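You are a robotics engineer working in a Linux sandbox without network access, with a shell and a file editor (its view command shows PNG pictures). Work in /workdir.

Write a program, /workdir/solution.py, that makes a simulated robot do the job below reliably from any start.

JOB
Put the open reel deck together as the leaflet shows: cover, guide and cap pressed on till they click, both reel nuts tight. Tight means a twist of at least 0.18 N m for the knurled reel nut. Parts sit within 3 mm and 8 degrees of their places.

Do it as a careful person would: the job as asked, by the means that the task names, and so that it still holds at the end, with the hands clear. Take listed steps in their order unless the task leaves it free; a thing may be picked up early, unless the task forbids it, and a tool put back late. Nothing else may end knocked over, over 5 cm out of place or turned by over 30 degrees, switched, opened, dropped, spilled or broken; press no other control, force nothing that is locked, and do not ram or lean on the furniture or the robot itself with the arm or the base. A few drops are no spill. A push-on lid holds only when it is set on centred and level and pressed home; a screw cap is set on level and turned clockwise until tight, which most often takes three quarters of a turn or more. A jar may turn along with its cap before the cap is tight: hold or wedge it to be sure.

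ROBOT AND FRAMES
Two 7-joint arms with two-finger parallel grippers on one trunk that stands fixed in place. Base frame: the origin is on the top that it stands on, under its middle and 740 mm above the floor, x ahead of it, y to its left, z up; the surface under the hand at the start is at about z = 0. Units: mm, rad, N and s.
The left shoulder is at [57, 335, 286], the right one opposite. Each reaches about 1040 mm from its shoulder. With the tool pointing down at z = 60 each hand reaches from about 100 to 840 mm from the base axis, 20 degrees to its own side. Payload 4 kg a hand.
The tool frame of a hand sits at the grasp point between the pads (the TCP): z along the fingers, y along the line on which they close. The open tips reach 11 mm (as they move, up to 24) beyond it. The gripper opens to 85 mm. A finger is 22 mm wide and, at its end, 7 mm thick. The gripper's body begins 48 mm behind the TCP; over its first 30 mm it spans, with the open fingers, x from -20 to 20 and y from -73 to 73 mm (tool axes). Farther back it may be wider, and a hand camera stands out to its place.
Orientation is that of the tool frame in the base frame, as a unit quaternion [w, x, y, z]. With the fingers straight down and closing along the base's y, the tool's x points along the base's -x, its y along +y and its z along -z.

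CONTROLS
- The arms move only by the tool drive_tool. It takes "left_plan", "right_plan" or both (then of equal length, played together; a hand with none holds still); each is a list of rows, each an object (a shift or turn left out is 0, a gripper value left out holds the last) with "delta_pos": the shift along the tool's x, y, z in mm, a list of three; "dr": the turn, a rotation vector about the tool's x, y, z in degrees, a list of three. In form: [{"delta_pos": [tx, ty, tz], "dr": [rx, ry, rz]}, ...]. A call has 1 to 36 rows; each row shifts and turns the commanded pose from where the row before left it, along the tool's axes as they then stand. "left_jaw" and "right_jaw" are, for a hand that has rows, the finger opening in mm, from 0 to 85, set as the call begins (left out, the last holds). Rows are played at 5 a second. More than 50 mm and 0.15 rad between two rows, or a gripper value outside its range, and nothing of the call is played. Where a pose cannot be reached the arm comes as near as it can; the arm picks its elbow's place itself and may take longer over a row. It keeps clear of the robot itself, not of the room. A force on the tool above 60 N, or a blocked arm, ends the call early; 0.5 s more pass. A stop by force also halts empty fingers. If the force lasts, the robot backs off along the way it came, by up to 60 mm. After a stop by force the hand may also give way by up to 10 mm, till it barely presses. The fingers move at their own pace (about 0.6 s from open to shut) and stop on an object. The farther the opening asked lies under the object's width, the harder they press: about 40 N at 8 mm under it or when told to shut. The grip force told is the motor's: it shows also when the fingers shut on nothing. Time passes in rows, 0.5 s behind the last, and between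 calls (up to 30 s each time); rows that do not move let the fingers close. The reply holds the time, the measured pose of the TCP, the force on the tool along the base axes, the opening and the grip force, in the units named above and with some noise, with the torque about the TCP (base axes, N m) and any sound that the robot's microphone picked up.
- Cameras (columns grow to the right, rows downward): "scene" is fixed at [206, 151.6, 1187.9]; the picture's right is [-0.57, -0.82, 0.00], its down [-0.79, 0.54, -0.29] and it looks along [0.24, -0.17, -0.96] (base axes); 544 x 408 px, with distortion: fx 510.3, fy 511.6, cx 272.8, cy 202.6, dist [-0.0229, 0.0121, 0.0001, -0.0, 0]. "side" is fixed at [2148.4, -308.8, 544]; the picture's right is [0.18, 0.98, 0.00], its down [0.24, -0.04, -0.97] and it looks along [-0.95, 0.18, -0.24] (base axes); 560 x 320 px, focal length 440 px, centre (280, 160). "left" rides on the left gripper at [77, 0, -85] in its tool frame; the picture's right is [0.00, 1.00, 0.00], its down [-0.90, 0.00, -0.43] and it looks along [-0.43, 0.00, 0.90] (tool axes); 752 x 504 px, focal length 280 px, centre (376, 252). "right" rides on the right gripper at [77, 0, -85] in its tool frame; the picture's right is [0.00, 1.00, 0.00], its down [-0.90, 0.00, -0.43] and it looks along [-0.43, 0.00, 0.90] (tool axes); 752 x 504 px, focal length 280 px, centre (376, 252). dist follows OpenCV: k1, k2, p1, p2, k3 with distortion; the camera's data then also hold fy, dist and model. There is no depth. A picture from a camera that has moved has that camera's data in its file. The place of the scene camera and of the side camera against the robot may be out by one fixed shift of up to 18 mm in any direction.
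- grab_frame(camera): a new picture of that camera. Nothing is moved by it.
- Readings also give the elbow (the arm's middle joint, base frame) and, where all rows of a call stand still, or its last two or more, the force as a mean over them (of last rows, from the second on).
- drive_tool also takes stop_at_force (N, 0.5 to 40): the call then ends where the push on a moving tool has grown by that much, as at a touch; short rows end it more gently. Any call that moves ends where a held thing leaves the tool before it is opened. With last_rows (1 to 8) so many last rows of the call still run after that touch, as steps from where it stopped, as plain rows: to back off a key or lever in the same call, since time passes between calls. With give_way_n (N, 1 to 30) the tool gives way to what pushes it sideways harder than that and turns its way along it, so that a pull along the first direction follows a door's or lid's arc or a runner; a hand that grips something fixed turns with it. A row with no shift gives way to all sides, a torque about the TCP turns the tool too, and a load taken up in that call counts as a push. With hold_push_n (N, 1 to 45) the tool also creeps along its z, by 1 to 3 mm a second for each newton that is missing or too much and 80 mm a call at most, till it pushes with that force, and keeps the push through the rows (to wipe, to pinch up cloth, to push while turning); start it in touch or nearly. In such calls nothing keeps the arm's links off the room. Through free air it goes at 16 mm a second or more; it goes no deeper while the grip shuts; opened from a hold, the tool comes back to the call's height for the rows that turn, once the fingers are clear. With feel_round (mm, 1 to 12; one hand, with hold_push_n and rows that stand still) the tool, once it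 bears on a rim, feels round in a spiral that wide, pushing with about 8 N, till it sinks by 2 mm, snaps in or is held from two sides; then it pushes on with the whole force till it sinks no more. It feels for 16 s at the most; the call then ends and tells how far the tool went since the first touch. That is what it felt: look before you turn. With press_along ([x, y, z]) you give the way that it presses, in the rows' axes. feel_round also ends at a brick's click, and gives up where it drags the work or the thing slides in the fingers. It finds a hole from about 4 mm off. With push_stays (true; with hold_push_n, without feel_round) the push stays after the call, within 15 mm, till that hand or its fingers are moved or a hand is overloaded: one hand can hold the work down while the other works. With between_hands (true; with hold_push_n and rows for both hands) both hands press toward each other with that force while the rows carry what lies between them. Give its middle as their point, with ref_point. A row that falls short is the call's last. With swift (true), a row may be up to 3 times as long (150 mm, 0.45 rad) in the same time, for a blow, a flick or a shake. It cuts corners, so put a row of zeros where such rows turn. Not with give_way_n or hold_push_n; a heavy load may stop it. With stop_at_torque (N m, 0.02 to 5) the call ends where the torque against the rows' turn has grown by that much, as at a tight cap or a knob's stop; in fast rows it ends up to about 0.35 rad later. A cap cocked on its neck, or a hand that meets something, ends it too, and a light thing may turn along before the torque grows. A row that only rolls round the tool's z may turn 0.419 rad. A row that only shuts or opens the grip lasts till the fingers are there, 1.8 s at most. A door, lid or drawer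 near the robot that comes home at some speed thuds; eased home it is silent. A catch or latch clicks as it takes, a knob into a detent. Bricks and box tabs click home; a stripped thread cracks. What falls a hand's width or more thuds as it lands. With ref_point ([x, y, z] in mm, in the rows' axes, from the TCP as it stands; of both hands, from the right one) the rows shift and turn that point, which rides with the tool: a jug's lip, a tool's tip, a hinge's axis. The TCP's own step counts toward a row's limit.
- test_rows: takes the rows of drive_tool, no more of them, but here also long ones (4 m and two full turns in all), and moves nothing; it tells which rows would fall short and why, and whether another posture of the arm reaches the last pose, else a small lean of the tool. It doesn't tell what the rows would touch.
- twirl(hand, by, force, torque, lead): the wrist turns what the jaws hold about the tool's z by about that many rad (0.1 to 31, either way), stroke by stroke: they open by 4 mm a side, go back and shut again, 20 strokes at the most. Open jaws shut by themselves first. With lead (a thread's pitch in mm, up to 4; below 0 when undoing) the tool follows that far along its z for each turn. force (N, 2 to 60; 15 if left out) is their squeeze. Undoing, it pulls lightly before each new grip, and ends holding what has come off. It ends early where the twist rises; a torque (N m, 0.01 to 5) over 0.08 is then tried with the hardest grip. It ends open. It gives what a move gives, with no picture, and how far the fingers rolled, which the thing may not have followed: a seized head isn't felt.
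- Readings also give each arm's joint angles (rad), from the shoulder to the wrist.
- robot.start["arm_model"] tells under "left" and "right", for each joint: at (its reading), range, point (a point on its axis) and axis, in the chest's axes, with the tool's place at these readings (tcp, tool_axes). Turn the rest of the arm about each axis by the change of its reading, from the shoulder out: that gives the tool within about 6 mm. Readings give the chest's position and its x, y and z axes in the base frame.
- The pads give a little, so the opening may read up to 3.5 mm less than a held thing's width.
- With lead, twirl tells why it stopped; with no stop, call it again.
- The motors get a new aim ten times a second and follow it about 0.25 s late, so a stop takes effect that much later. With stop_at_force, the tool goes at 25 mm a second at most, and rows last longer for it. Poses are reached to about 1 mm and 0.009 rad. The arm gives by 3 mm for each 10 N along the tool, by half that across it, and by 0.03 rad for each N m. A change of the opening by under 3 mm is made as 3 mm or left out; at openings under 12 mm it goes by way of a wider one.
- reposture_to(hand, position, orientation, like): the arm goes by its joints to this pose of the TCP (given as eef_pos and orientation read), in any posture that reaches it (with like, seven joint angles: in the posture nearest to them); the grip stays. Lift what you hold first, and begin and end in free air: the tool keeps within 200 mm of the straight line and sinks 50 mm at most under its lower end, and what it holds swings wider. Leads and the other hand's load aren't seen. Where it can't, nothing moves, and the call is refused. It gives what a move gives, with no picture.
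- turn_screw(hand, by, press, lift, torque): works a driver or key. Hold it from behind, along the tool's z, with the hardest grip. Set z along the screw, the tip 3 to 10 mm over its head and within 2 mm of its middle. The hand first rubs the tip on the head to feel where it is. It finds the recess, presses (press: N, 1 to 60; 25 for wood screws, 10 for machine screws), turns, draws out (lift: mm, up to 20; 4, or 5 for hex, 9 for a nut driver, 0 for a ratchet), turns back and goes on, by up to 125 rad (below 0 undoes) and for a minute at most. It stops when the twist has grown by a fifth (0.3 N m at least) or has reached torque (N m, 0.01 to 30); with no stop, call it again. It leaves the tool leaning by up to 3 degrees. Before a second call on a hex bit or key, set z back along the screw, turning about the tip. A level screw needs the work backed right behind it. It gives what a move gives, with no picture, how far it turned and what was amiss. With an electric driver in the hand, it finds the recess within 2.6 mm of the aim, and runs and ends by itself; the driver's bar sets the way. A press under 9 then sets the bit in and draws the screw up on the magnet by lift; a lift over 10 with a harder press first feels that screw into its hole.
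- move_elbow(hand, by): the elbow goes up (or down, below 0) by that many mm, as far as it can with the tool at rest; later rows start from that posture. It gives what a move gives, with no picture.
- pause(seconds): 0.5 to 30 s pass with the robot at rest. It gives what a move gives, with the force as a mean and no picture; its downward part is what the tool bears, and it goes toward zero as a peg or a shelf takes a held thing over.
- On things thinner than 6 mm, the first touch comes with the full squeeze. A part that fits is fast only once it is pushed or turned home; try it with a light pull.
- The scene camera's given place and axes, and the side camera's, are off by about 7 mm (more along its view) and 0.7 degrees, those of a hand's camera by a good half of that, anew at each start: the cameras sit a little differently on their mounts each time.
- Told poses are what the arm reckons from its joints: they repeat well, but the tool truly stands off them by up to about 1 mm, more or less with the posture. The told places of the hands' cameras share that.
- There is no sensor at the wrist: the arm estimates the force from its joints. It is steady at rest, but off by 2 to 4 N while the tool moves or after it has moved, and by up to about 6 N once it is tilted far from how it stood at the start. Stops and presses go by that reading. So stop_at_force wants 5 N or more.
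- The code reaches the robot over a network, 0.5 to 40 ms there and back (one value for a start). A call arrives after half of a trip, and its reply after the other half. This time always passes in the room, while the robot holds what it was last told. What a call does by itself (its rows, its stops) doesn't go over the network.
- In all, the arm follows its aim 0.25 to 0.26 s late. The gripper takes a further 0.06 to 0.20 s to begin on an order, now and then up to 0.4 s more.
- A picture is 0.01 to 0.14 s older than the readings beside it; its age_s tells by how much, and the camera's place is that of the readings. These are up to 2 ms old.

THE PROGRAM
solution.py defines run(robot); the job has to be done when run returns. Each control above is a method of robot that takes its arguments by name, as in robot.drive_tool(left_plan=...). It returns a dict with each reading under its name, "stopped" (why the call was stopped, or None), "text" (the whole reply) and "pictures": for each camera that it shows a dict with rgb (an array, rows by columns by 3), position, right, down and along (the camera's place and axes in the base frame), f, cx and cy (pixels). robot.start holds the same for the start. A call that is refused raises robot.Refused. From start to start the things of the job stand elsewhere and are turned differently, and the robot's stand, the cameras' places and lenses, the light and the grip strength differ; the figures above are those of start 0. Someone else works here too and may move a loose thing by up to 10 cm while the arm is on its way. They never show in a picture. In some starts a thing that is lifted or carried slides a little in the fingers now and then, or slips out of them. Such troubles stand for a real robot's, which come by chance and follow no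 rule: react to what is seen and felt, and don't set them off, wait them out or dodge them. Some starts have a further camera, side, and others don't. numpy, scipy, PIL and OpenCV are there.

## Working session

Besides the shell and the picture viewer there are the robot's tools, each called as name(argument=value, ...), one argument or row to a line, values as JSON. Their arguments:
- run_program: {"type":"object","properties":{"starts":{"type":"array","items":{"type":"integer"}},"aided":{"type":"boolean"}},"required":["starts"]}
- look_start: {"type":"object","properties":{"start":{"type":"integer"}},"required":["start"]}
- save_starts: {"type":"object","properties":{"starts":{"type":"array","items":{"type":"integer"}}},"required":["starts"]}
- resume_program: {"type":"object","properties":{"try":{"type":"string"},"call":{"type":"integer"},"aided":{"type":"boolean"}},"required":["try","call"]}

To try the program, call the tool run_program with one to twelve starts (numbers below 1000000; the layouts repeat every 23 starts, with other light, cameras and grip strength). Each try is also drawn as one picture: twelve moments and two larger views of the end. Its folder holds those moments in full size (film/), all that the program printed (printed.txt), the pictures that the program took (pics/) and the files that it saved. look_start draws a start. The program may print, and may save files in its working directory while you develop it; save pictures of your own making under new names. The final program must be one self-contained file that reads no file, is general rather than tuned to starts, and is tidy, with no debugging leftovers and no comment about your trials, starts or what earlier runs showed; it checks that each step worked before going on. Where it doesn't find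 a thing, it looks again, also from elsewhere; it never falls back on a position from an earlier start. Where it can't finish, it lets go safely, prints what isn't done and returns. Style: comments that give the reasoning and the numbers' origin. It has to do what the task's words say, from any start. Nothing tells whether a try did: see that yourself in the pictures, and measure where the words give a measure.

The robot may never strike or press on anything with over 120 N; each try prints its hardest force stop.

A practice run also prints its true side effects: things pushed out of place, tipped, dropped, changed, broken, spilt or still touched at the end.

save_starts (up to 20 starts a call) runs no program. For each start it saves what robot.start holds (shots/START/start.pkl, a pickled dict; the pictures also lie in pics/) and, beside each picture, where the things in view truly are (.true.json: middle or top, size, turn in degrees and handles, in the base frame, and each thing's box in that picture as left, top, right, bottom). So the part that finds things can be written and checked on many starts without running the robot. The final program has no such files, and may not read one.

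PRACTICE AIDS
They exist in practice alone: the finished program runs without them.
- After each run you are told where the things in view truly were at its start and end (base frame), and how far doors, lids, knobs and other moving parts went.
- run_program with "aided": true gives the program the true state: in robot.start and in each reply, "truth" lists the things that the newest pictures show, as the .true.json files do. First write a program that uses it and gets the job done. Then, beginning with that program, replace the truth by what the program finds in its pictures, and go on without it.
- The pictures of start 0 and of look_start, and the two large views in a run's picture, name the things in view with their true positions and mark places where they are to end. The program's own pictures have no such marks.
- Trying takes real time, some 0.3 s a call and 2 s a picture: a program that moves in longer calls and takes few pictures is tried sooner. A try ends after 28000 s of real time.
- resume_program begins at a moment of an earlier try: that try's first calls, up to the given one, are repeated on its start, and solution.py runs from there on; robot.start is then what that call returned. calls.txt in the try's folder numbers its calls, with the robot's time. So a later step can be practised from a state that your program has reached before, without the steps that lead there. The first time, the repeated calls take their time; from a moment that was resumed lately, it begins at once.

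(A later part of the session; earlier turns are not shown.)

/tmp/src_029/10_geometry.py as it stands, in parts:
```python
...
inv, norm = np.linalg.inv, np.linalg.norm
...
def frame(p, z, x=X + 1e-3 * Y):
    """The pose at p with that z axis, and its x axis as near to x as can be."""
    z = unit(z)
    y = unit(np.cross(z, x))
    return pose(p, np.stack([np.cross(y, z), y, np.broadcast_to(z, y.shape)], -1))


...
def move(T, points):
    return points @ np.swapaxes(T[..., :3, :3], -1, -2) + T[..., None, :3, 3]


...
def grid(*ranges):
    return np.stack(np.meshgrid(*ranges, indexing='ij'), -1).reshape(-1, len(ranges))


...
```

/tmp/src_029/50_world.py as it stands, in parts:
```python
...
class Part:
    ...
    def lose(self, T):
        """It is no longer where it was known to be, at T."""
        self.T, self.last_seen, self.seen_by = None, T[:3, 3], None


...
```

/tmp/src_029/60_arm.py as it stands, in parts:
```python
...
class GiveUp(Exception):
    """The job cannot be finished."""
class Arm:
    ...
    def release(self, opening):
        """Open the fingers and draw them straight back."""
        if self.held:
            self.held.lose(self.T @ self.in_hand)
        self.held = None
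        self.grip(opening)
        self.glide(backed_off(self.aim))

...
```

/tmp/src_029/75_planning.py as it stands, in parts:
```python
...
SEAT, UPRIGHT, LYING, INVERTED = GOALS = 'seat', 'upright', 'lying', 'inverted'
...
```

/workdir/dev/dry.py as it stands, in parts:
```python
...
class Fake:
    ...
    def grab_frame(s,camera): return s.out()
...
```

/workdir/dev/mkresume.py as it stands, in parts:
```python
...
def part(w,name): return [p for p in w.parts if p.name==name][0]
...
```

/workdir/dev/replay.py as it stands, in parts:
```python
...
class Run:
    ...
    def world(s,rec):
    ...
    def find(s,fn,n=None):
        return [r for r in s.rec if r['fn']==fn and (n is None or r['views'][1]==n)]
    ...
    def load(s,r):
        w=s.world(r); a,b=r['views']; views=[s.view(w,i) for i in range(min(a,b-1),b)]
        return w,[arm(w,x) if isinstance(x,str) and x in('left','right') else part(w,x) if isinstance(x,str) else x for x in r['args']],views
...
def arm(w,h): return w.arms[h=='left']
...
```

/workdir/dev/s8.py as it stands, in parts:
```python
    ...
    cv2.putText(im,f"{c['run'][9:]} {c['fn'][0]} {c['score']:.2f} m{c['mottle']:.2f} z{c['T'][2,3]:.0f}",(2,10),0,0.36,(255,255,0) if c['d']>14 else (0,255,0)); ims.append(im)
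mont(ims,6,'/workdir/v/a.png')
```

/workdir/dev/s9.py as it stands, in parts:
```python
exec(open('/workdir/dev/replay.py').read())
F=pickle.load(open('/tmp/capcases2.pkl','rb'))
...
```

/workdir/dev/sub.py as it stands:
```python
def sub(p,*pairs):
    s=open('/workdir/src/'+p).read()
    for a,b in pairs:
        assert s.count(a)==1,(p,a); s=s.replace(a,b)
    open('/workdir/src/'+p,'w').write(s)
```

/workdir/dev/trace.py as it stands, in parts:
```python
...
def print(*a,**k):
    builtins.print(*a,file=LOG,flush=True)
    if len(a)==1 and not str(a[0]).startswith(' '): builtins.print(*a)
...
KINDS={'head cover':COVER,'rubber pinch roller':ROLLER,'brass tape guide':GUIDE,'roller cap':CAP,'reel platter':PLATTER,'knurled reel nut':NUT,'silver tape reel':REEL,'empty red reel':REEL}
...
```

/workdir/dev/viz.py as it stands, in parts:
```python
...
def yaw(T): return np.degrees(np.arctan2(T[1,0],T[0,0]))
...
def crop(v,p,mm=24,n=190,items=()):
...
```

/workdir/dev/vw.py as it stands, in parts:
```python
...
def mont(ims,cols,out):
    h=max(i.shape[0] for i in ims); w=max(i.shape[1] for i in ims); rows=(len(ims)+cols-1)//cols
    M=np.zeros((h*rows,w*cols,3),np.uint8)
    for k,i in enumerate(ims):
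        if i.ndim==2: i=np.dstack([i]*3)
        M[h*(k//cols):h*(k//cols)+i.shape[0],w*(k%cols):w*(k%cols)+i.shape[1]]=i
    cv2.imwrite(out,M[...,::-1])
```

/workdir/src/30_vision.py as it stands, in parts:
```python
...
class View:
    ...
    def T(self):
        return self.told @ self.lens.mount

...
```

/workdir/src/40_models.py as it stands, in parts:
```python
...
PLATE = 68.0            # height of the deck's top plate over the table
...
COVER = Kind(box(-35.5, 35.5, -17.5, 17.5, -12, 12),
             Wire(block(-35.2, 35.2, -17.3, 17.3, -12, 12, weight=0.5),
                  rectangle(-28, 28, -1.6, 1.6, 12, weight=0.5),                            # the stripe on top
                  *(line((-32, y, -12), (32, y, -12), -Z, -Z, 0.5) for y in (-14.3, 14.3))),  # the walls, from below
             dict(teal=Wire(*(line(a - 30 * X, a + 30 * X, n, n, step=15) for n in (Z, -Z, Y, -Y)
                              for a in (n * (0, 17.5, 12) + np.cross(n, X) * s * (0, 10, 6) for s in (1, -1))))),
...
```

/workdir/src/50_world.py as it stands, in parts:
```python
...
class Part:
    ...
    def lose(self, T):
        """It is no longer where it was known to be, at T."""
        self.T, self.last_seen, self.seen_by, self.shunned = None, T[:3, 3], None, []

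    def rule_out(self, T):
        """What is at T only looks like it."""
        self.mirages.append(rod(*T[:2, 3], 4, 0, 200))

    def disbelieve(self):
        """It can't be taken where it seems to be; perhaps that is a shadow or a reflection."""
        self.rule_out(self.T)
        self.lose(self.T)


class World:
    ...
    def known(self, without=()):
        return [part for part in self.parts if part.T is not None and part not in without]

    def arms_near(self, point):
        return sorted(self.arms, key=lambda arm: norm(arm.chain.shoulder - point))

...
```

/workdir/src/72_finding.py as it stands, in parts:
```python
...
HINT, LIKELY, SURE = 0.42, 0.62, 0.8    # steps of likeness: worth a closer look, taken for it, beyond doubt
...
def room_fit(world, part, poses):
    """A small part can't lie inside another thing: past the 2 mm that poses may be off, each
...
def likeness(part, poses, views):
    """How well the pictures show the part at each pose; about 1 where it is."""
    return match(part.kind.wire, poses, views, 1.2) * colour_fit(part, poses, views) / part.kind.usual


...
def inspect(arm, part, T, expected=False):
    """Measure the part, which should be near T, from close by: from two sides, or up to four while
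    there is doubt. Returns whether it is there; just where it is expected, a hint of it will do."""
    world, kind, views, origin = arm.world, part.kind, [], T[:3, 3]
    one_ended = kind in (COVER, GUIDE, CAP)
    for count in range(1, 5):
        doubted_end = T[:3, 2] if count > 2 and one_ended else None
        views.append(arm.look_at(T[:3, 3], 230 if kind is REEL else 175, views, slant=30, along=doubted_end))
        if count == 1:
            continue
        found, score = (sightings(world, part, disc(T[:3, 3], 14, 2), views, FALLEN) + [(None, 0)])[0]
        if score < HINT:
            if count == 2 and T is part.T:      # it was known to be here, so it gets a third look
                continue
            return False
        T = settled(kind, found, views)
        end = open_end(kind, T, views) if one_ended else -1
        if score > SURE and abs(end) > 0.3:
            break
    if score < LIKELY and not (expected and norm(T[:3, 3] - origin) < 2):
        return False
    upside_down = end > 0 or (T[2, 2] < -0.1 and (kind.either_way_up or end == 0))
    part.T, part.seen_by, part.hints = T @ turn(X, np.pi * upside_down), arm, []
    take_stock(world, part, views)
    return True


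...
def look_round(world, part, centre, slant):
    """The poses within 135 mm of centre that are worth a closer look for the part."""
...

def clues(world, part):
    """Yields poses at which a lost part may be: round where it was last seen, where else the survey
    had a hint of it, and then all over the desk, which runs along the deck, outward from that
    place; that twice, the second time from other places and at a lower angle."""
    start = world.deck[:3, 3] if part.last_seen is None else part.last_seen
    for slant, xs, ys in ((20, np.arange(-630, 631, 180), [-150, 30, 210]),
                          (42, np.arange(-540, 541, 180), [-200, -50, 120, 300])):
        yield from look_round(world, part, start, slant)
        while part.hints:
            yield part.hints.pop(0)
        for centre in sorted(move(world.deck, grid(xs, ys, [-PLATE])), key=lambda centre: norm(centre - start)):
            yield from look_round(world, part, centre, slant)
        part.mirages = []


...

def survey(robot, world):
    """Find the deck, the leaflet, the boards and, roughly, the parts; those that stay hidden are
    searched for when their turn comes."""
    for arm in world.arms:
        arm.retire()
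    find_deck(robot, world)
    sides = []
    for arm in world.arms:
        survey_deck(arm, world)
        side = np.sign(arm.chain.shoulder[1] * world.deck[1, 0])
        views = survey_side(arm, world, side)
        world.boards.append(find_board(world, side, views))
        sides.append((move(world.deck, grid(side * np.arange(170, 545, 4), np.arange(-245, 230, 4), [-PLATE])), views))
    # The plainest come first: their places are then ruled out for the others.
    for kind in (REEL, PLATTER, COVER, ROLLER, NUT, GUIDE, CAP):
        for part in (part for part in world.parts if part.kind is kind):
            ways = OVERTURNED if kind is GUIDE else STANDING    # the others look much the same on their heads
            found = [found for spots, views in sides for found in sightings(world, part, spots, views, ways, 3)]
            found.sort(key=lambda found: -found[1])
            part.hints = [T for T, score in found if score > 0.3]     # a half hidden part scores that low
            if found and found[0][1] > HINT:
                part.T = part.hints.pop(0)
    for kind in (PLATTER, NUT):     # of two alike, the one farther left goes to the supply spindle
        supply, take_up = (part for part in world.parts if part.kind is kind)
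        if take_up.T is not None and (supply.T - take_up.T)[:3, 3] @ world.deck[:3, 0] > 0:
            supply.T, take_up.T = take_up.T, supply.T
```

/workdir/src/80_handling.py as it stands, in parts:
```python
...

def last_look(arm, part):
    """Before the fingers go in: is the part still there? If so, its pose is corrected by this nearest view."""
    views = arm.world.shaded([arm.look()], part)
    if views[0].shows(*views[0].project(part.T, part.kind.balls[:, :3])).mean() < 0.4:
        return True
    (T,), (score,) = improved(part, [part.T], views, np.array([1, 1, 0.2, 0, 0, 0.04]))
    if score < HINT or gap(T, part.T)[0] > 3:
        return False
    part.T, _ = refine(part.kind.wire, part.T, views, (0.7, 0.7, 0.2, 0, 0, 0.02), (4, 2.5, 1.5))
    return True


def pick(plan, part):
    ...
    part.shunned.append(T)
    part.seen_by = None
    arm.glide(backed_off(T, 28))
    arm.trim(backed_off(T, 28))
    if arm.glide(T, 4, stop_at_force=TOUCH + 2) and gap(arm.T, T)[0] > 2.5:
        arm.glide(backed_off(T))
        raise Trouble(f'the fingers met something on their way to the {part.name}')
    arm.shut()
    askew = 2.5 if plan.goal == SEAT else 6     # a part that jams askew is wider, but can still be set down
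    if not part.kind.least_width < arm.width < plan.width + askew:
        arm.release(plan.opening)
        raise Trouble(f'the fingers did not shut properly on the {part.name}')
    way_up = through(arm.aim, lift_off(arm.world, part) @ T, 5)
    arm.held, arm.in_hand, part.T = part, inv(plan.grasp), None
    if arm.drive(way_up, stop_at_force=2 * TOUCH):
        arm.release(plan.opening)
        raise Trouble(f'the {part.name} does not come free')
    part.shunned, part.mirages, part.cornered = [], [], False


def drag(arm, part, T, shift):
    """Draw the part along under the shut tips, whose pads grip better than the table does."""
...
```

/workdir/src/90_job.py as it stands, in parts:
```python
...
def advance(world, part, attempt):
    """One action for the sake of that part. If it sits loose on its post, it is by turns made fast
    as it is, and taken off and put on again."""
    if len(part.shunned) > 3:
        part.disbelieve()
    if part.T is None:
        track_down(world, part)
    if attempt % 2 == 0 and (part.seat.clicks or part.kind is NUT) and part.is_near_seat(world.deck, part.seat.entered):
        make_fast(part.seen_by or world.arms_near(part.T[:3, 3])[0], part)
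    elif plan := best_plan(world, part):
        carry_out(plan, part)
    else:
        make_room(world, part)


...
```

```bash
cd /workdir; ls runs/029_start94; sed -n '/^ *7[0-9]/p' runs/029_start94/calls.txt | cut -c1-200 | head -5; grep -n "jaw" runs/029_start94/calls.txt | cut -c1-160 | head -12; cat src/60_arm.py
```

```text
calls.txt
film
film.png
log.txt
pics
printed.txt
solution.py
trace.pkl
70 214.7 s drive_tool
71 214.7 s grab_frame
72 222.6 s drive_tool
73 223.3 s drive_tool
74 223.3 s grab_frame


# ---------------------------------------------------------------------------
# Moving an arm clear of everything that is known.
# ---------------------------------------------------------------------------

class Trouble(Exception):
    """A step did not go as planned."""


class GiveUp(Exception):
    """The job cannot be finished."""


class Arm:
    """One arm with its gripper and camera."""

    ROOM = 14           # mm kept between the hand and anything else on the way
    LINK_ROOM = 4       # the links' balls are roomy already

    def __init__(self, robot, hand, world):
        self.robot, self.hand, self.world = robot, hand, world
        self.chain, self.lens = Chain(robot.start, hand), Lens()
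        self.deck = None            # the deck's pose by this arm's own reckoning
        self.held = None            # the part in the fingers ...
        self.in_hand = None         # ... and its pose in the tool frame
        self.snapped = False        # whether a push fit was heard to snap on, and not to pop off again
        self.note(robot.start)
        self.aim = self.T           # the commanded pose, from which the rows count
        self.jaw = self.width

    def note(self, reply):
        w, x, y, z = reply[self.hand + '_orientation']
        self.T = pose(reply[self.hand + '_eef_pos'], Rotation.from_quat([x, y, z, w]).as_matrix())
        self.q = np.array(reply[self.hand + '_joint angles'])
        self.width, self.force = reply[self.hand + '_width'], np.array(reply[self.hand + '_ft_force'])
        self.reply = reply
        return reply

    def call(self, control, **arguments):
        try:
            reply = self.note(getattr(self.robot, control)(**arguments))
        except self.robot.Refused as refusal:
            raise Trouble(f'{control} was refused: {refusal}') from None
        for sound in re.findall('snap|pop', ''.join(re.findall('heard:.*', reply['text']))):
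            self.snapped = sound == 'snap'
        if reply['stopped'] or control != 'drive_tool' or 'hold_push_n' in arguments:
            self.aim = self.T
        if self.held and self.jaw == 0 and (self.width < self.held.kind.least_width
                                            or 'left the tool' in (reply['stopped'] or '')):
            part, self.held = self.held, None
            part.lose(self.T @ self.in_hand)
            raise Trouble(f'the {part.name} left the fingers')
        return reply

    def drive(self, poses, jaw=None, **options):
        """Play poses as rows; returns why the arm stopped early, or None."""
        if jaw is not None:
            self.jaw = options[self.hand + '_jaw'] = float(np.clip(jaw, 0, 85))
        for i in range(0, len(poses), 36):
            rows = []
            for T in poses[i:i + 36]:
                step, self.aim = inv(self.aim) @ T, T
                rows.append({'delta_pos': step[:3, 3].tolist(), 'dr': (rotvec(step) / DEG).tolist()})
            stopped = self.call('drive_tool', **{self.hand + '_plan': rows}, **options)['stopped']
            if stopped:
                return stopped
        return None

    def grip(self, jaw):
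        """Set the opening and wait for the fingers, which may start 0.6 s late."""
        self.drive([self.aim] * 3, jaw)

    def shut(self):
        self.drive([self.aim] * 6, 0)

    def release(self, opening):
        """Open the fingers and draw them straight back."""
        if self.held:
            self.held.lose(self.T @ self.in_hand)
        self.held = None
        self.grip(opening)
        self.glide(backed_off(self.aim))

    def glide(self, goal, step=12, **options):
        return self.drive(straight(self.aim, goal, step), **options)

    def trim(self, goal, within=0.4):
        """Even out what is left between the measured pose and goal, in free air."""
        for _ in range(3):
            distance, angle = gap(self.T, goal)
            if distance < within and angle < within / 50:
                return
            if distance > 2 or angle > 0.02:
                self.aim = self.T
                self.glide(goal)
            else:
                self.drive([self.aim @ inv(self.T) @ goal] * 2)
                self.aim = goal

    def look(self):
        picture = self.robot.grab_frame(camera=self.hand)['pictures'][self.hand]
        return View(picture, self.lens, finger_solids(self.width))

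    # -- planning

    def balls(self):
        hand = hand_balls(round(self.width))
        return np.vstack([hand, balls_at(self.in_hand, self.held.kind.balls)]) if self.held else hand

    def as_solids(self):
        """This arm as an obstacle for the other one."""
        _, points, _ = self.chain.forward(self.q)
        spine = [points[1], points[3], points[5], place(self.T, 0, 0, 25)]
        return [Solid(frame((a + b) / 2, b - a), (r, r, norm(b - a) / 2 + 30), True)
                for a, b, r in zip(spine, spine[1:], (65, 65, 110))]

    def follow(self, q, poses):
        """The postures that the arm will take along poses, if they are in reach and its links stay clear."""
        postures = []
        for T in poses:
            q = self.chain.solve(T, q)
            if q is None:
                return None
            postures.append(q)
        links = np.array([self.chain.link_balls(q) for q in postures])
        return postures if clearance(links, self.world.obstacles(self, links=True)).min() > self.LINK_ROOM else None

    def raised(self, T, height):
        """T lifted to that height, and drawn in or out as far as the arm's reach asks."""
        T = pose(Z * max(0, height - T[2, 3])) @ T
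        out = self.chain.reach(T)
        level = np.sqrt(max(np.clip(norm(out), *REACH) ** 2 - out[2] ** 2, 1e4))
        return pose(unit(out * (1, 1, 0)) * (level - norm(out[:2]))) @ T

    def route(self, goal, q=None, start=None, balls=None, solids=None):
        """Poses to goal: up, across by the joints, down; as low as is clear. None if no way is."""
        q, start = (self.q, self.aim) if q is None else (q, start)
        balls = self.balls() if balls is None else balls
        solids = solids or self.world.obstacles(self)
        ends = clearance(balls_at(np.array([start, goal]), balls), solids)
        step = 22 if self.held else 40
        for height in (0, 120, 160, 210, 280, 350):
            a, b = self.raised(start, height), self.raised(goal, height)
            up = self.follow(q, straight(start, a, step))
            far = self.chain.posture(b)
            if up is None or far is None:
                continue
            n = int(np.abs(far - up[-1]).max() / 0.05) + 2
            across = [self.chain.forward(q)[0] for q in np.linspace(up[-1], far, n)[1:-1]]
            fine = [start]
            for T in [a, *across, b, goal]:
                fine += straight(fine[-1], T, 8, 0.04)
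            fine = np.array(fine)
            # Near the ends the way may be as narrow as the ends themselves are.
            away = [norm(fine[:, :3, 3] - T[:3, 3], axis=1) for T in (start, goal)]
            need = np.minimum(self.ROOM, np.minimum(*(e - 0.7 + 0.1 * d for e, d in zip(ends, away))))
            if (clearance(balls_at(fine[::2], balls), solids) < need[::2]).any():
                continue
            path = eased(fine, step)
            if self.follow(q, path):
                return path
        return None

    def travel(self, *goals):
        """Go through free air to the first of goals to which there is a way; from the rest pose, if need be."""
        path = next(filter(None, map(self.route, goals)), None)
        if path is None:
            self.retire()
            path = next(filter(None, map(self.route, goals)), None)
        if path is None:
            raise Trouble(f'the {self.hand} arm finds no clear way')
        stopped = self.drive(path + path[-1:] * 3)      # still rows, for the arm to come to rest
        if stopped:
            raise Trouble(stopped)
        self.trim(path[-1], 2)

    def straighten(self, goal):
        """Go to goal by the joints, with the elbow up: least-motion moves let it wander off."""
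        q = self.chain.posture(goal)
        if q is not None:
            x, y, z, w = Rotation.from_matrix(goal[:3, :3]).as_quat()
            self.call('reposture_to', hand=self.hand, position=goal[:3, 3].tolist(),
                      orientation=[w, x, y, z], like=q.tolist())

    def rest_pose(self):
        """High, turned out to the arm's own side and with the wrist's roll in mid range."""
        out = turn(Z, np.sign(self.chain.shoulder[1]) * 25 * DEG)[:3, 0]
        return frame((self.chain.shoulder * (1, 1, 0) + 400 * out + 370 * Z), -Z, out)

    def retire(self):
        """Go to the rest pose; if no planned way leads there, straight up and then by the joints."""
        rest = self.rest_pose()
        if gap(self.T, rest)[0] < 20:
            return
        path = self.route(rest)
        if path is None or self.drive(path):
            self.glide(self.raised(self.T, rest[2, 3]), 25, stop_at_force=20)
        if path is None or abs(self.q[2]) > 0.2 or gap(self.T, rest)[0] > 20:
            self.straighten(rest)

    def viewpoints(self, target, distance, earlier=(), slant=10, fresh_roll=False, along=None):
        """Poses within reach from which the camera sees target above the fingers, the best first:
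        with nothing in between, hardly farther than distance, about slant degrees off the vertical,
        from another side than the earlier views, and near at hand."""
        polar, azimuth, roll, farther = grid(np.array([1, 15, 28, 42, 55]) * DEG, *[np.arange(0, 360, 30) * DEG] * 2,
                                             [0, 45, 100]).T
        toward = np.column_stack([np.sin(polar) * np.cos(azimuth), np.sin(polar) * np.sin(azimuth), np.cos(polar)])
        eyes = target + (distance + farther)[:, None] * toward
        poses = frame(eyes, -toward) @ turn(Z, roll) @ inv(CAMERA_IN_TOOL @ turn(X, 10 * DEG))
        out = self.chain.reach(poses)
        cost = (np.abs(polar / DEG - slant) / 12 + 3 * (1 + poses[:, 2, 2]) + farther / 25
                - 0.3 * poses[:, :3, 0] @ self.T[:3, 0] - 0.3 * (poses[:, :3, 0] * unit(out)).sum(1))
        for view in earlier:
            cost += 2.5 * np.maximum(0, 1 - norm(toward - unit(view.T[:3, 3] - target), axis=1) / 0.6)
            if fresh_roll:
                cost += 2 * np.maximum(0, poses[:, :3, 1] @ view.T[:3, 0]) ** 2
        if along is not None:
            cost += 12 * (0.6 - np.abs(toward @ along)).clip(0)
        blinds = [solid for solid in self.world.blinds() if solid.distance(*target) > 0]
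        for point in target + grid([-7, 7], [-7, 7], [0]):
            cost += 2.5 * np.any([solid.entry(point, eyes - point) < 1 for solid in blinds], 0)
        cost[(norm(out, axis=1) < REACH[0]) | (norm(out, axis=1) > REACH[1])] = np.inf
        balls, solids = self.balls(), self.world.obstacles(self)
        for i in cheapest(cost):
            if clearance(balls_at(poses[i], balls), solids, 30) > self.ROOM + 6:
                q = self.chain.posture(poses[i])
                if q is not None and abs(q[6]) < 2.7 and abs(q[5]) > 0.15 and self.follow(q, [poses[i]]):
                    yield poses[i]

    def take_turn(self):
        """Only one arm is over the table at a time."""
        for other in self.world.arms:
            if other is not self:
                other.retire()

    def look_at(self, target, distance, earlier=(), **wishes):
        self.take_turn()
        self.travel(*itertools.islice(self.viewpoints(target, distance, earlier, **wishes), 20))
        return self.look()


def eased(poses, step):
    """Pick rows from closely spaced poses, at most step mm apart and gentler at both ends."""
    cost = np.cumsum([0] + [max(d / step, a / 0.11) for d, a in map(gap, poses[:-1], poses[1:])])
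    rows, last = [], 0
    while last < len(poses) - 1:
        pace = min(1, 0.3 + 0.4 * min(cost[last], cost[-1] - cost[last]))
        last = max(last + 1, np.searchsorted(cost, cost[last] + pace, 'right') - 1)
        rows.append(poses[last])
    return rows
```

```bash
cd /workdir; sed -n '55,100p' runs/029_start94/calls.txt | tr '\n' ';'; cat > /tmp/e.py <<'EOF'
exec(open('/workdir/dev/replay.py').read())
R=Run('029_start94'); ims=[]
for r in R.find('last_look')[:3]:
    w,args,views=R.load(r); c=args[1]
    print(r['views'], c.T[:3,3], yaw(c.T), views[-1].truth and [ (t['centre'],t['yaw']) for t in views[-1].truth if 'cover' in t['name']], args[0].T[:3,:3].round(2).tolist(),args[0].T[:3,3])
    ims.append(crop(views[-1],c.T[:3,3],90,380,[(COVER.wire,c.T,(0,255,0))]))
for r in R.find('inspect')[:3]:
    w,args,views=R.load(r); c=args[1]
    ims.append(crop(views[-1],c.T[:3,3],90,380))
mont(ims,3,'/workdir/v/a.png')
EOF
python3 /tmp/e.py
```

```text
55 181.2 s grab_frame;56 187.9 s drive_tool;57 189.5 s reposture_to;58 192.1 s drive_tool;59 199.8 s drive_tool;60 201.2 s drive_tool;61 201.2 s grab_frame;62 202.5 s drive_tool;63 203.2 s drive_tool;64 204.1 s drive_tool;65 205.0 s drive_tool;66 207.2 s drive_tool;67 209.1 s drive_tool;68 210.4 s drive_tool;69 211.7 s drive_tool;70 214.7 s drive_tool;71 214.7 s grab_frame;72 222.6 s drive_tool;73 223.3 s drive_tool;74 223.3 s grab_frame;75 229.8 s drive_tool;76 231.7 s drive_tool;77 237.0 s drive_tool;78 237.0 s grab_frame;79 238.3 s drive_tool;80 239.3 s drive_tool;81 240.2 s drive_tool;82 241.1 s drive_tool;83 243.0 s drive_tool;84 245.1 s drive_tool;85 246.4 s drive_tool;86 247.8 s drive_tool;87 250.6 s drive_tool;88 250.6 s grab_frame;89 255.8 s drive_tool;90 255.8 s grab_frame;91 262.0 s drive_tool;92 263.6 s drive_tool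;93 271.3 s drive_tool;94 273.1 s drive_tool;95 273.1 s grab_frame;96 274.3 s drive_tool;97 275.2 s drive_tool;98 276.1 s drive_tool;99 277.1 s drive_tool;100 279.0 s drive_tool;(22, 23) [809.89 139.16  21.1 ] 24.019197673366726 [([810.0, 140.0, 21.0], -156.0)] [[-0.88, -0.36, 0.3], [-0.39, 0.92, -0.05], [-0.26, -0.17, -0.95]] [792.2 143.3  81.3]
(25, 26) [810.37 138.55  21.04] 24.084653082032375 [([811.0, 140.0, 21.0], -157.0)] [[0.88, 0.36, 0.3], [0.39, -0.92, -0.05], [0.26, 0.17, -0.95]] [791.9 141.   82.6]
(28, 29) [810.2  138.81  21.42] 23.104222080244995 [([811.0, 140.0, 21.0], -157.0)] [[-0.65, -0.39, 0.65], [-0.28, 0.92, 0.27], [-0.7, -0.0, -0.71]] [771.3 122.8  68.2]
```

View /workdir/v/a.png

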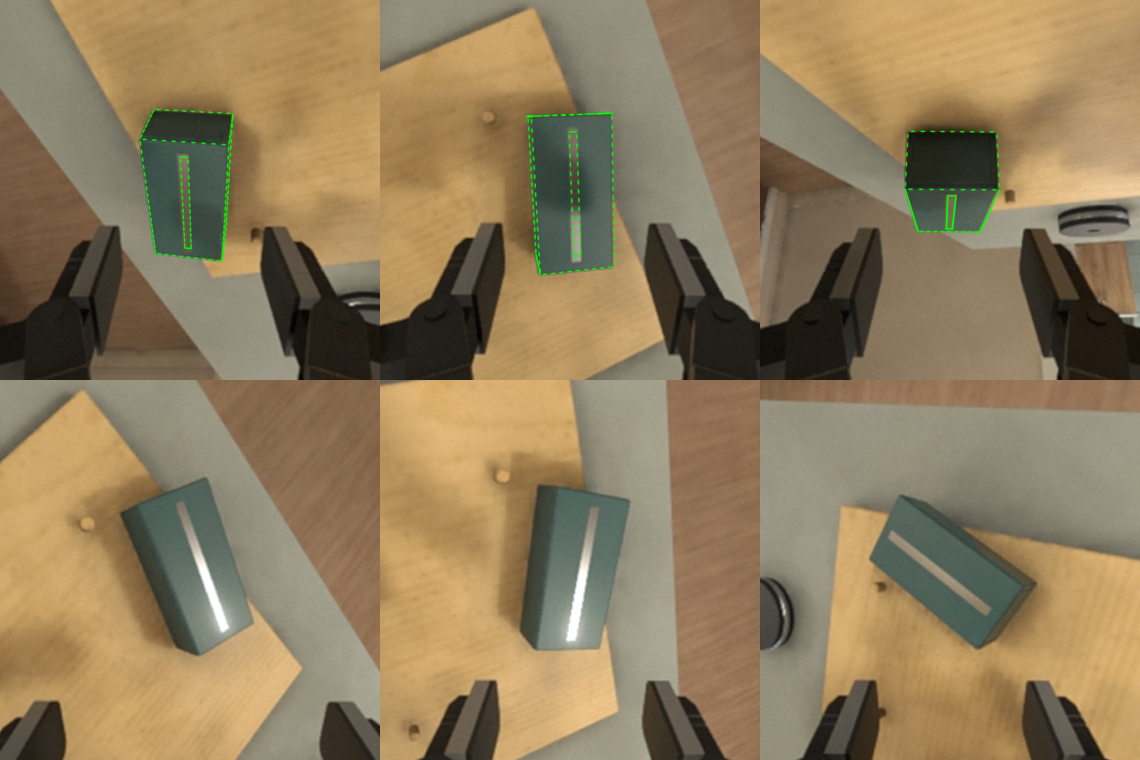

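```bash
cd /workdir; cat > solution.py <<'EOF'
def run(robot):
    print(robot.start['text'])
    r=robot.grab_frame(camera='left')
    r=robot.pause(seconds=1); print(r['left_width'])
EOF
```

```text
(no output)
```

resume_program(
  try="029_start94",
  call=67,
)

```text
start 94: the program ran to its end; ended at 211 s after 2 calls; force stops 0; side effects: td hood is still touched; picture: runs/030_start94/film.png
truly, at the start (base frame, mm): open reel deck middle [465.0, 3.0, 53.0], turned 44.0 degrees; reel platter middle [313.0, -191.0, 16.0], turned 88.0 degrees; silver tape reel middle [195.0, -171.0, 50.0], turned 25.0 degrees; reel platter middle [871.0, 291.0, 7.0], turned 100.0 degrees; empty red reel middle [654.0, 279.0, 50.0], turned 65.0 degrees; rubber pinch roller middle [631.0, 175.0, 16.0], turned -170.0 degrees; knurled reel nut middle [474.0, -233.0, 9.0], turned 110.0 degrees; knurled reel nut middle [584.0, 342.0, 9.0], turned 19.0 degrees; roller cap middle [232.0, -339.0, 16.0], turned 135.0 degrees; brass tape guide middle [281.0, -429.0, 9.0], turned -169.0 degrees; head cover middle [810.0, 140.0, 21.0], turned -156.0 degrees; reel board middle [248.0, -224.0, 27.0], turned 45.0 degrees; reel deck leaflet middle [237.0, 261.0, 133.0], turned 49.0 degrees
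truly, at the end (base frame, mm): open reel deck middle [465.0, 3.0, 53.0], turned 44.0 degrees; reel platter middle [313.0, -191.0, 16.0], turned 88.0 degrees; silver tape reel middle [195.0, -171.0, 50.0], turned 25.0 degrees; reel platter middle [871.0, 291.0, 7.0], turned 100.0 degrees; empty red reel middle [654.0, 279.0, 50.0], turned 65.0 degrees; rubber pinch roller middle [631.0, 175.0, 16.0], turned -170.0 degrees; knurled reel nut middle [474.0, -233.0, 9.0], turned 110.0 degrees; knurled reel nut middle [584.0, 342.0, 9.0], turned 19.0 degrees; roller cap middle [232.0, -339.0, 16.0], turned 135.0 degrees; brass tape guide middle [281.0, -429.0, 9.0], turned -169.0 degrees; head cover middle [811.0, 140.0, 21.0], turned -157.0 degrees; roller board middle [707.0, 226.0, 27.0], turned 45.0 degrees; blue synth plug middle [697.0, 442.0, 7.0], turned 45.0 degrees; blue synth plug middle [715.0, 460.0, 7.0], turned 45.0 degrees; green synth plug middle [729.0, 475.0, 7.0], turned 45.0 degrees; green synth plug middle [747.0, 493.0, 7.0], turned 45.0 degrees
time: 209.1
left_eef_pos: [805.8, 140.2, 40.3]
left_orientation: [0.146, -0.191, 0.969, -0.056]
left_ft_force: [-0.7, -1.5, 1.4]
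left_mean force: [-0.72, -1.52, 1.22]
left_ft_torque: [0.22, -0.1, 0.23]
left_width: 37.6
left_grip_force: 31.6
left_joint angles: [0.093, 1.211, -0.525, 0.799, 0.641, 0.934, 2.211]
left_elbow: [451.9, 300.0, 436.8]
right_eef_pos: [422.9, -499.3, 370.1]
right_orientation: [0.001, 0.976, -0.216, -0.002]
right_ft_force: [0.7, -0.2, 0.5]
right_mean force: [0.67, -0.2, 0.53]
right_ft_torque: [-0.02, 0.31, -0.08]
right_width: 85.1
right_grip_force: 0.0
right_joint angles: [-0.457, 0.211, -0.026, 1.417, 0.009, 1.517, -0.003]
right_elbow: [136.0, -374.0, 696.9]
left joints allow a turn about the tool's z of: [0.873, -5.934]
chest position: [-0.0, -0.3, 285.7]
chest axes: [[1.0, 0.0, 0.0], [0.0, 1.0, 0.0], [0.0, 0.0, 1.0]]
37.6
```

```bash
cd /workdir; cat > /tmp/e.py <<'EOF'
exec(open('dev/sub.py').read())
sub('80_handling.py',
("""    askew = 2.5 if plan.goal == SEAT else 6     # a part that jams askew is wider, but can still be set down
    if not part.kind.least_width < arm.width < plan.width + askew:
        arm.release(plan.opening)
""","""    if not part.kind.least_width < arm.width < plan.width + 6:      # a part that stands askew is wider
        if arm.width < part.kind.least_width and len(part.shunned) % 2 == 0:
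            part.disbelieve()
        arm.release(plan.opening)
"""),
("""    part.shunned, part.mirages, part.cornered = [], [], False
""","""    part.shunned, part.mirages, part.cornered = [], [], False
    if plan.goal == SEAT and arm.width > plan.width + 2.5:      # it hasn't righted itself, but can be set down
        plan.goal = UPRIGHT
"""))
sub('90_job.py',("""    if len(part.shunned) > 3:
        part.disbelieve()
""",""))
sub('50_world.py',("self.T, self.last_seen, self.seen_by, self.shunned = None, T[:3, 3], None, []","self.T, self.last_seen, self.seen_by = None, T[:3, 3], None"))
EOF
python3 /tmp/e.py; python3 dev/build.py; python3 dev/lint.py; cat dev/r5.py | head -40; ls dev/r*.py | xargs head -1
```

```text
2106 lines
unused def run
undefined set()
exec(open('/workdir/dev/replay.py').read())
for d in sorted(glob.glob('/workdir/runs/02[68]_*/trace.pkl')):
    D=pickle.load(open(d,'rb')); st=D['rec'][-1]['state']; out=d.split('/')[-2][9:]+' '
    seen={}
    for v in D['views']:
        for t in v['truth'] or []:
            if t['centre'][2]>70 and t['name'] in KINDS: seen[t['name'],tuple(np.round(np.array(t['centre'][:2])/40))]=np.array(t['centre'])
    for a in st['arms']:
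        for at,names in ((SUPPLY,('reel platter','knurled reel nut')),(TAKE_UP,('reel platter','knurled reel nut'))):
            p=place(a['deck'],*at,0)[:2]; c=[x[:2] for (n,_),x in seen.items() if n in names and norm(x[:2]-p)<6]
            out+=str((np.mean(c,0)-p).round(1)) if c else '[]'
        out+=' | '
    print(out)
==> dev/r1.py <==
exec(open('/workdir/dev/replay.py').read())

==> dev/r2.py <==
exec(open('/workdir/dev/replay.py').read())

==> dev/r3.py <==
import re,glob,collections,numpy as np

==> dev/r4.py <==
import re,glob,collections,numpy as np

==> dev/r5.py <==
exec(open('/workdir/dev/replay.py').read())

==> dev/r6.py <==
exec(open('/workdir/dev/replay.py').read())

==> dev/r7.py <==
exec(open('/workdir/dev/replay.py').read())

==> dev/r8.py <==
exec(open('/workdir/dev/replay.py').read())

==> dev/r9.py <==
exec(open('/workdir/dev/replay.py').read())

==> dev/replay.py <==
exec(open('/workdir/dev/viz.py').read())
```

```bash
cd /workdir; cat > /tmp/e.py <<'EOF'
exec(open('/workdir/dev/replay.py').read())
seen=set(); n=0
for d in sorted(glob.glob('/workdir/runs/0[12][0-9]_*/trace.pkl')):
    if int(d.split('/')[-2][:3])<17: continue
    R=Run(d.split('/')[-2])
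    for r in R.rec:
        if r['fn']!='plan_pick': continue
        w=R.world(r)
        for p in w.known():
            k=(d,p.name,tuple(p.T[:3,3].round()))
            if k in seen: continue
            seen.add(k); n+=1
            f=room_fit(w,p,p.T[None])[0]
            if f<0.97:
                tr=[t for v in R.views[:r['views'][1]] for t in v['truth'] or [] if KINDS.get(t['name']) is p.kind and norm(np.array(t['centre'])-p.T[:3,3])<15]
                print(d.split('/')[-2],p.name,round(f,2),p.T[:3,3],round(p.T[2,2],2),p.fitted,tr and (tr[-1]['centre'],tr[-1]['tilt']),r['args'][1])
print(n)
EOF
python3 /tmp/e.py
```

```text
026_start82 roller cap 0.96 [ 354.64 -316.65   14.45] 0.99 False ([355.0, -320.0, 16.0], 0) tape guide
028_start63 roller cap 0.39 [880.67 199.89   6.34] 0.99 False [] head cover
028_start63 roller cap 0.64 [158.82 -93.8   13.28] 0.96 False ([160.0, -92.0, 16.0], 0) roller cap
028_start63 roller cap 0.65 [158.6  -93.43  12.83] 0.94 False ([160.0, -92.0, 16.0], 0) silver reel
028_start70 take-up platter 0.89 [587.19 311.67  16.01] 1.0 False ([586.0, 311.0, 16.0], 0) head cover
028_start77 roller cap 0.91 [ 376.79 -237.35   14.48] 1.0 False ([377.0, -237.0, 16.0], 0) head cover
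029_start101 roller cap 0.37 [571.74  29.69  87.68] 0.93 False ([572.0, 32.0, 91.0], 0) roller cap
029_start103 roller cap 0.91 [575.82   0.58  89.35] 0.99 True ([577.0, 1.0, 91.0], 0) supply platter
029_start83 roller cap 0.3 [457.77 -69.31  70.43] 0.93 False [] roller cap
029_start94 supply nut 0.94 [583.58 340.92   8.67] 1.0 False ([584.0, 342.0, 9.0], 0) supply nut
1683
```

```bash
cd /workdir; cat > /tmp/e.py <<'EOF'
exec(open('dev/sub.py').read())
s=open('src/72_finding.py').read()
a=s.index('def clues('); b=s.index('def survey(robot')
s=s[:a]+'''def clues(world, part, slant, xs, ys):
    """Yields poses at which a lost part may be: round where it was last seen, where else the survey
    had a hint of it, and then outward from that place over a grid in the deck's frame."""
    start = world.deck[:3, 3] if part.last_seen is None else part.last_seen
    yield from look_round(world, part, start, slant)
    while part.hints:
        yield part.hints.pop(0)
    for centre in sorted(move(world.deck, grid(xs, ys, [-PLATE])), key=lambda centre: norm(centre - start)):
        yield from look_round(world, part, centre, slant)


def track_down(world, part):
    """Go over the desk, which runs along the deck, twice: the second time from other places, at a
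    lower angle, and content with a poorer likeness."""
    for sweep in ((20, np.arange(-630, 631, 180), [-150, 30, 210]),
                  (42, np.arange(-540, 541, 180), [-200, -50, 120, 300])):
        for T in clues(world, part, *sweep):
            with contextlib.suppress(Trouble):
                if inspect(world.arms_near(T[:3, 3])[0], part, T):
                    return
            part.rule_out(T)
        part.mirages, part.is_faint = [], True
    raise GiveUp(f'the {part.name} is nowhere to be seen')


'''+s[b:]
open('src/72_finding.py','w').write(s)
sub('72_finding.py',("    if score < LIKELY and not (expected","    if score < LIKELY - 0.1 * part.is_faint and not (expected"))
sub('50_world.py',("""        self.seen_by = None  ""","""        self.is_faint = False       # whether a search of the whole desk has missed it
        self.seen_by = None  """))
EOF
python3 /tmp/e.py; python3 dev/build.py; python3 dev/lint.py; python3 dev/build.py dev/trace.py; cat dev/chaos.py
```

```text
2108 lines
unused def run
undefined set()
2191 lines
import random
RND=random.Random(); S['drops']=collections.Counter(); S['searches']=0
_travel=Arm.travel
def travel(self,*goals):
    p=self.held
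    if p and S.pop('fresh',False) and RND.random()<(1,0.25,0)[min(2,S['drops'][p.name])]:
        S['drops'][p.name]+=1
        path=next(filter(None,map(self.route,goals)),None)
        if path:
            k=RND.randrange(1,max(2,len(path)-1)); self.drive(path[:max(0,k-2)]); self.drive((path+path[-1:]*4)[max(0,k-2):k+2],self.width+8)
            self.drive([self.aim]*8); print('  DROP',p.name,f'{k}/{len(path)}',(inv(self.world.deck)@self.T@self.in_hand)[:3,3]); S['searches']=0
            self.shut()
    _travel(self,*goals)
Arm.travel=travel
_pick=pick
def pick(plan,part):
    _pick(plan,part); S['fresh']=True
_sg=sightings
def sightings(world,part,spots,views,ways,count=1):
    if count>1:
        S['searches']+=1
        if S['searches']>5: raise GiveUp('too many searches')
    return _sg(world,part,spots,views,ways,count)
_adv=advance
def advance(world,part,attempt):
    try:
        if attempt>7: raise GiveUp('too many attempts')
        _adv(world,part,attempt)
    except GiveUp as e:
        print(f'CHAOS: skipped {part.name}: {e} #{S["n"]}'); part.fitted=True; S['searches']=0
```

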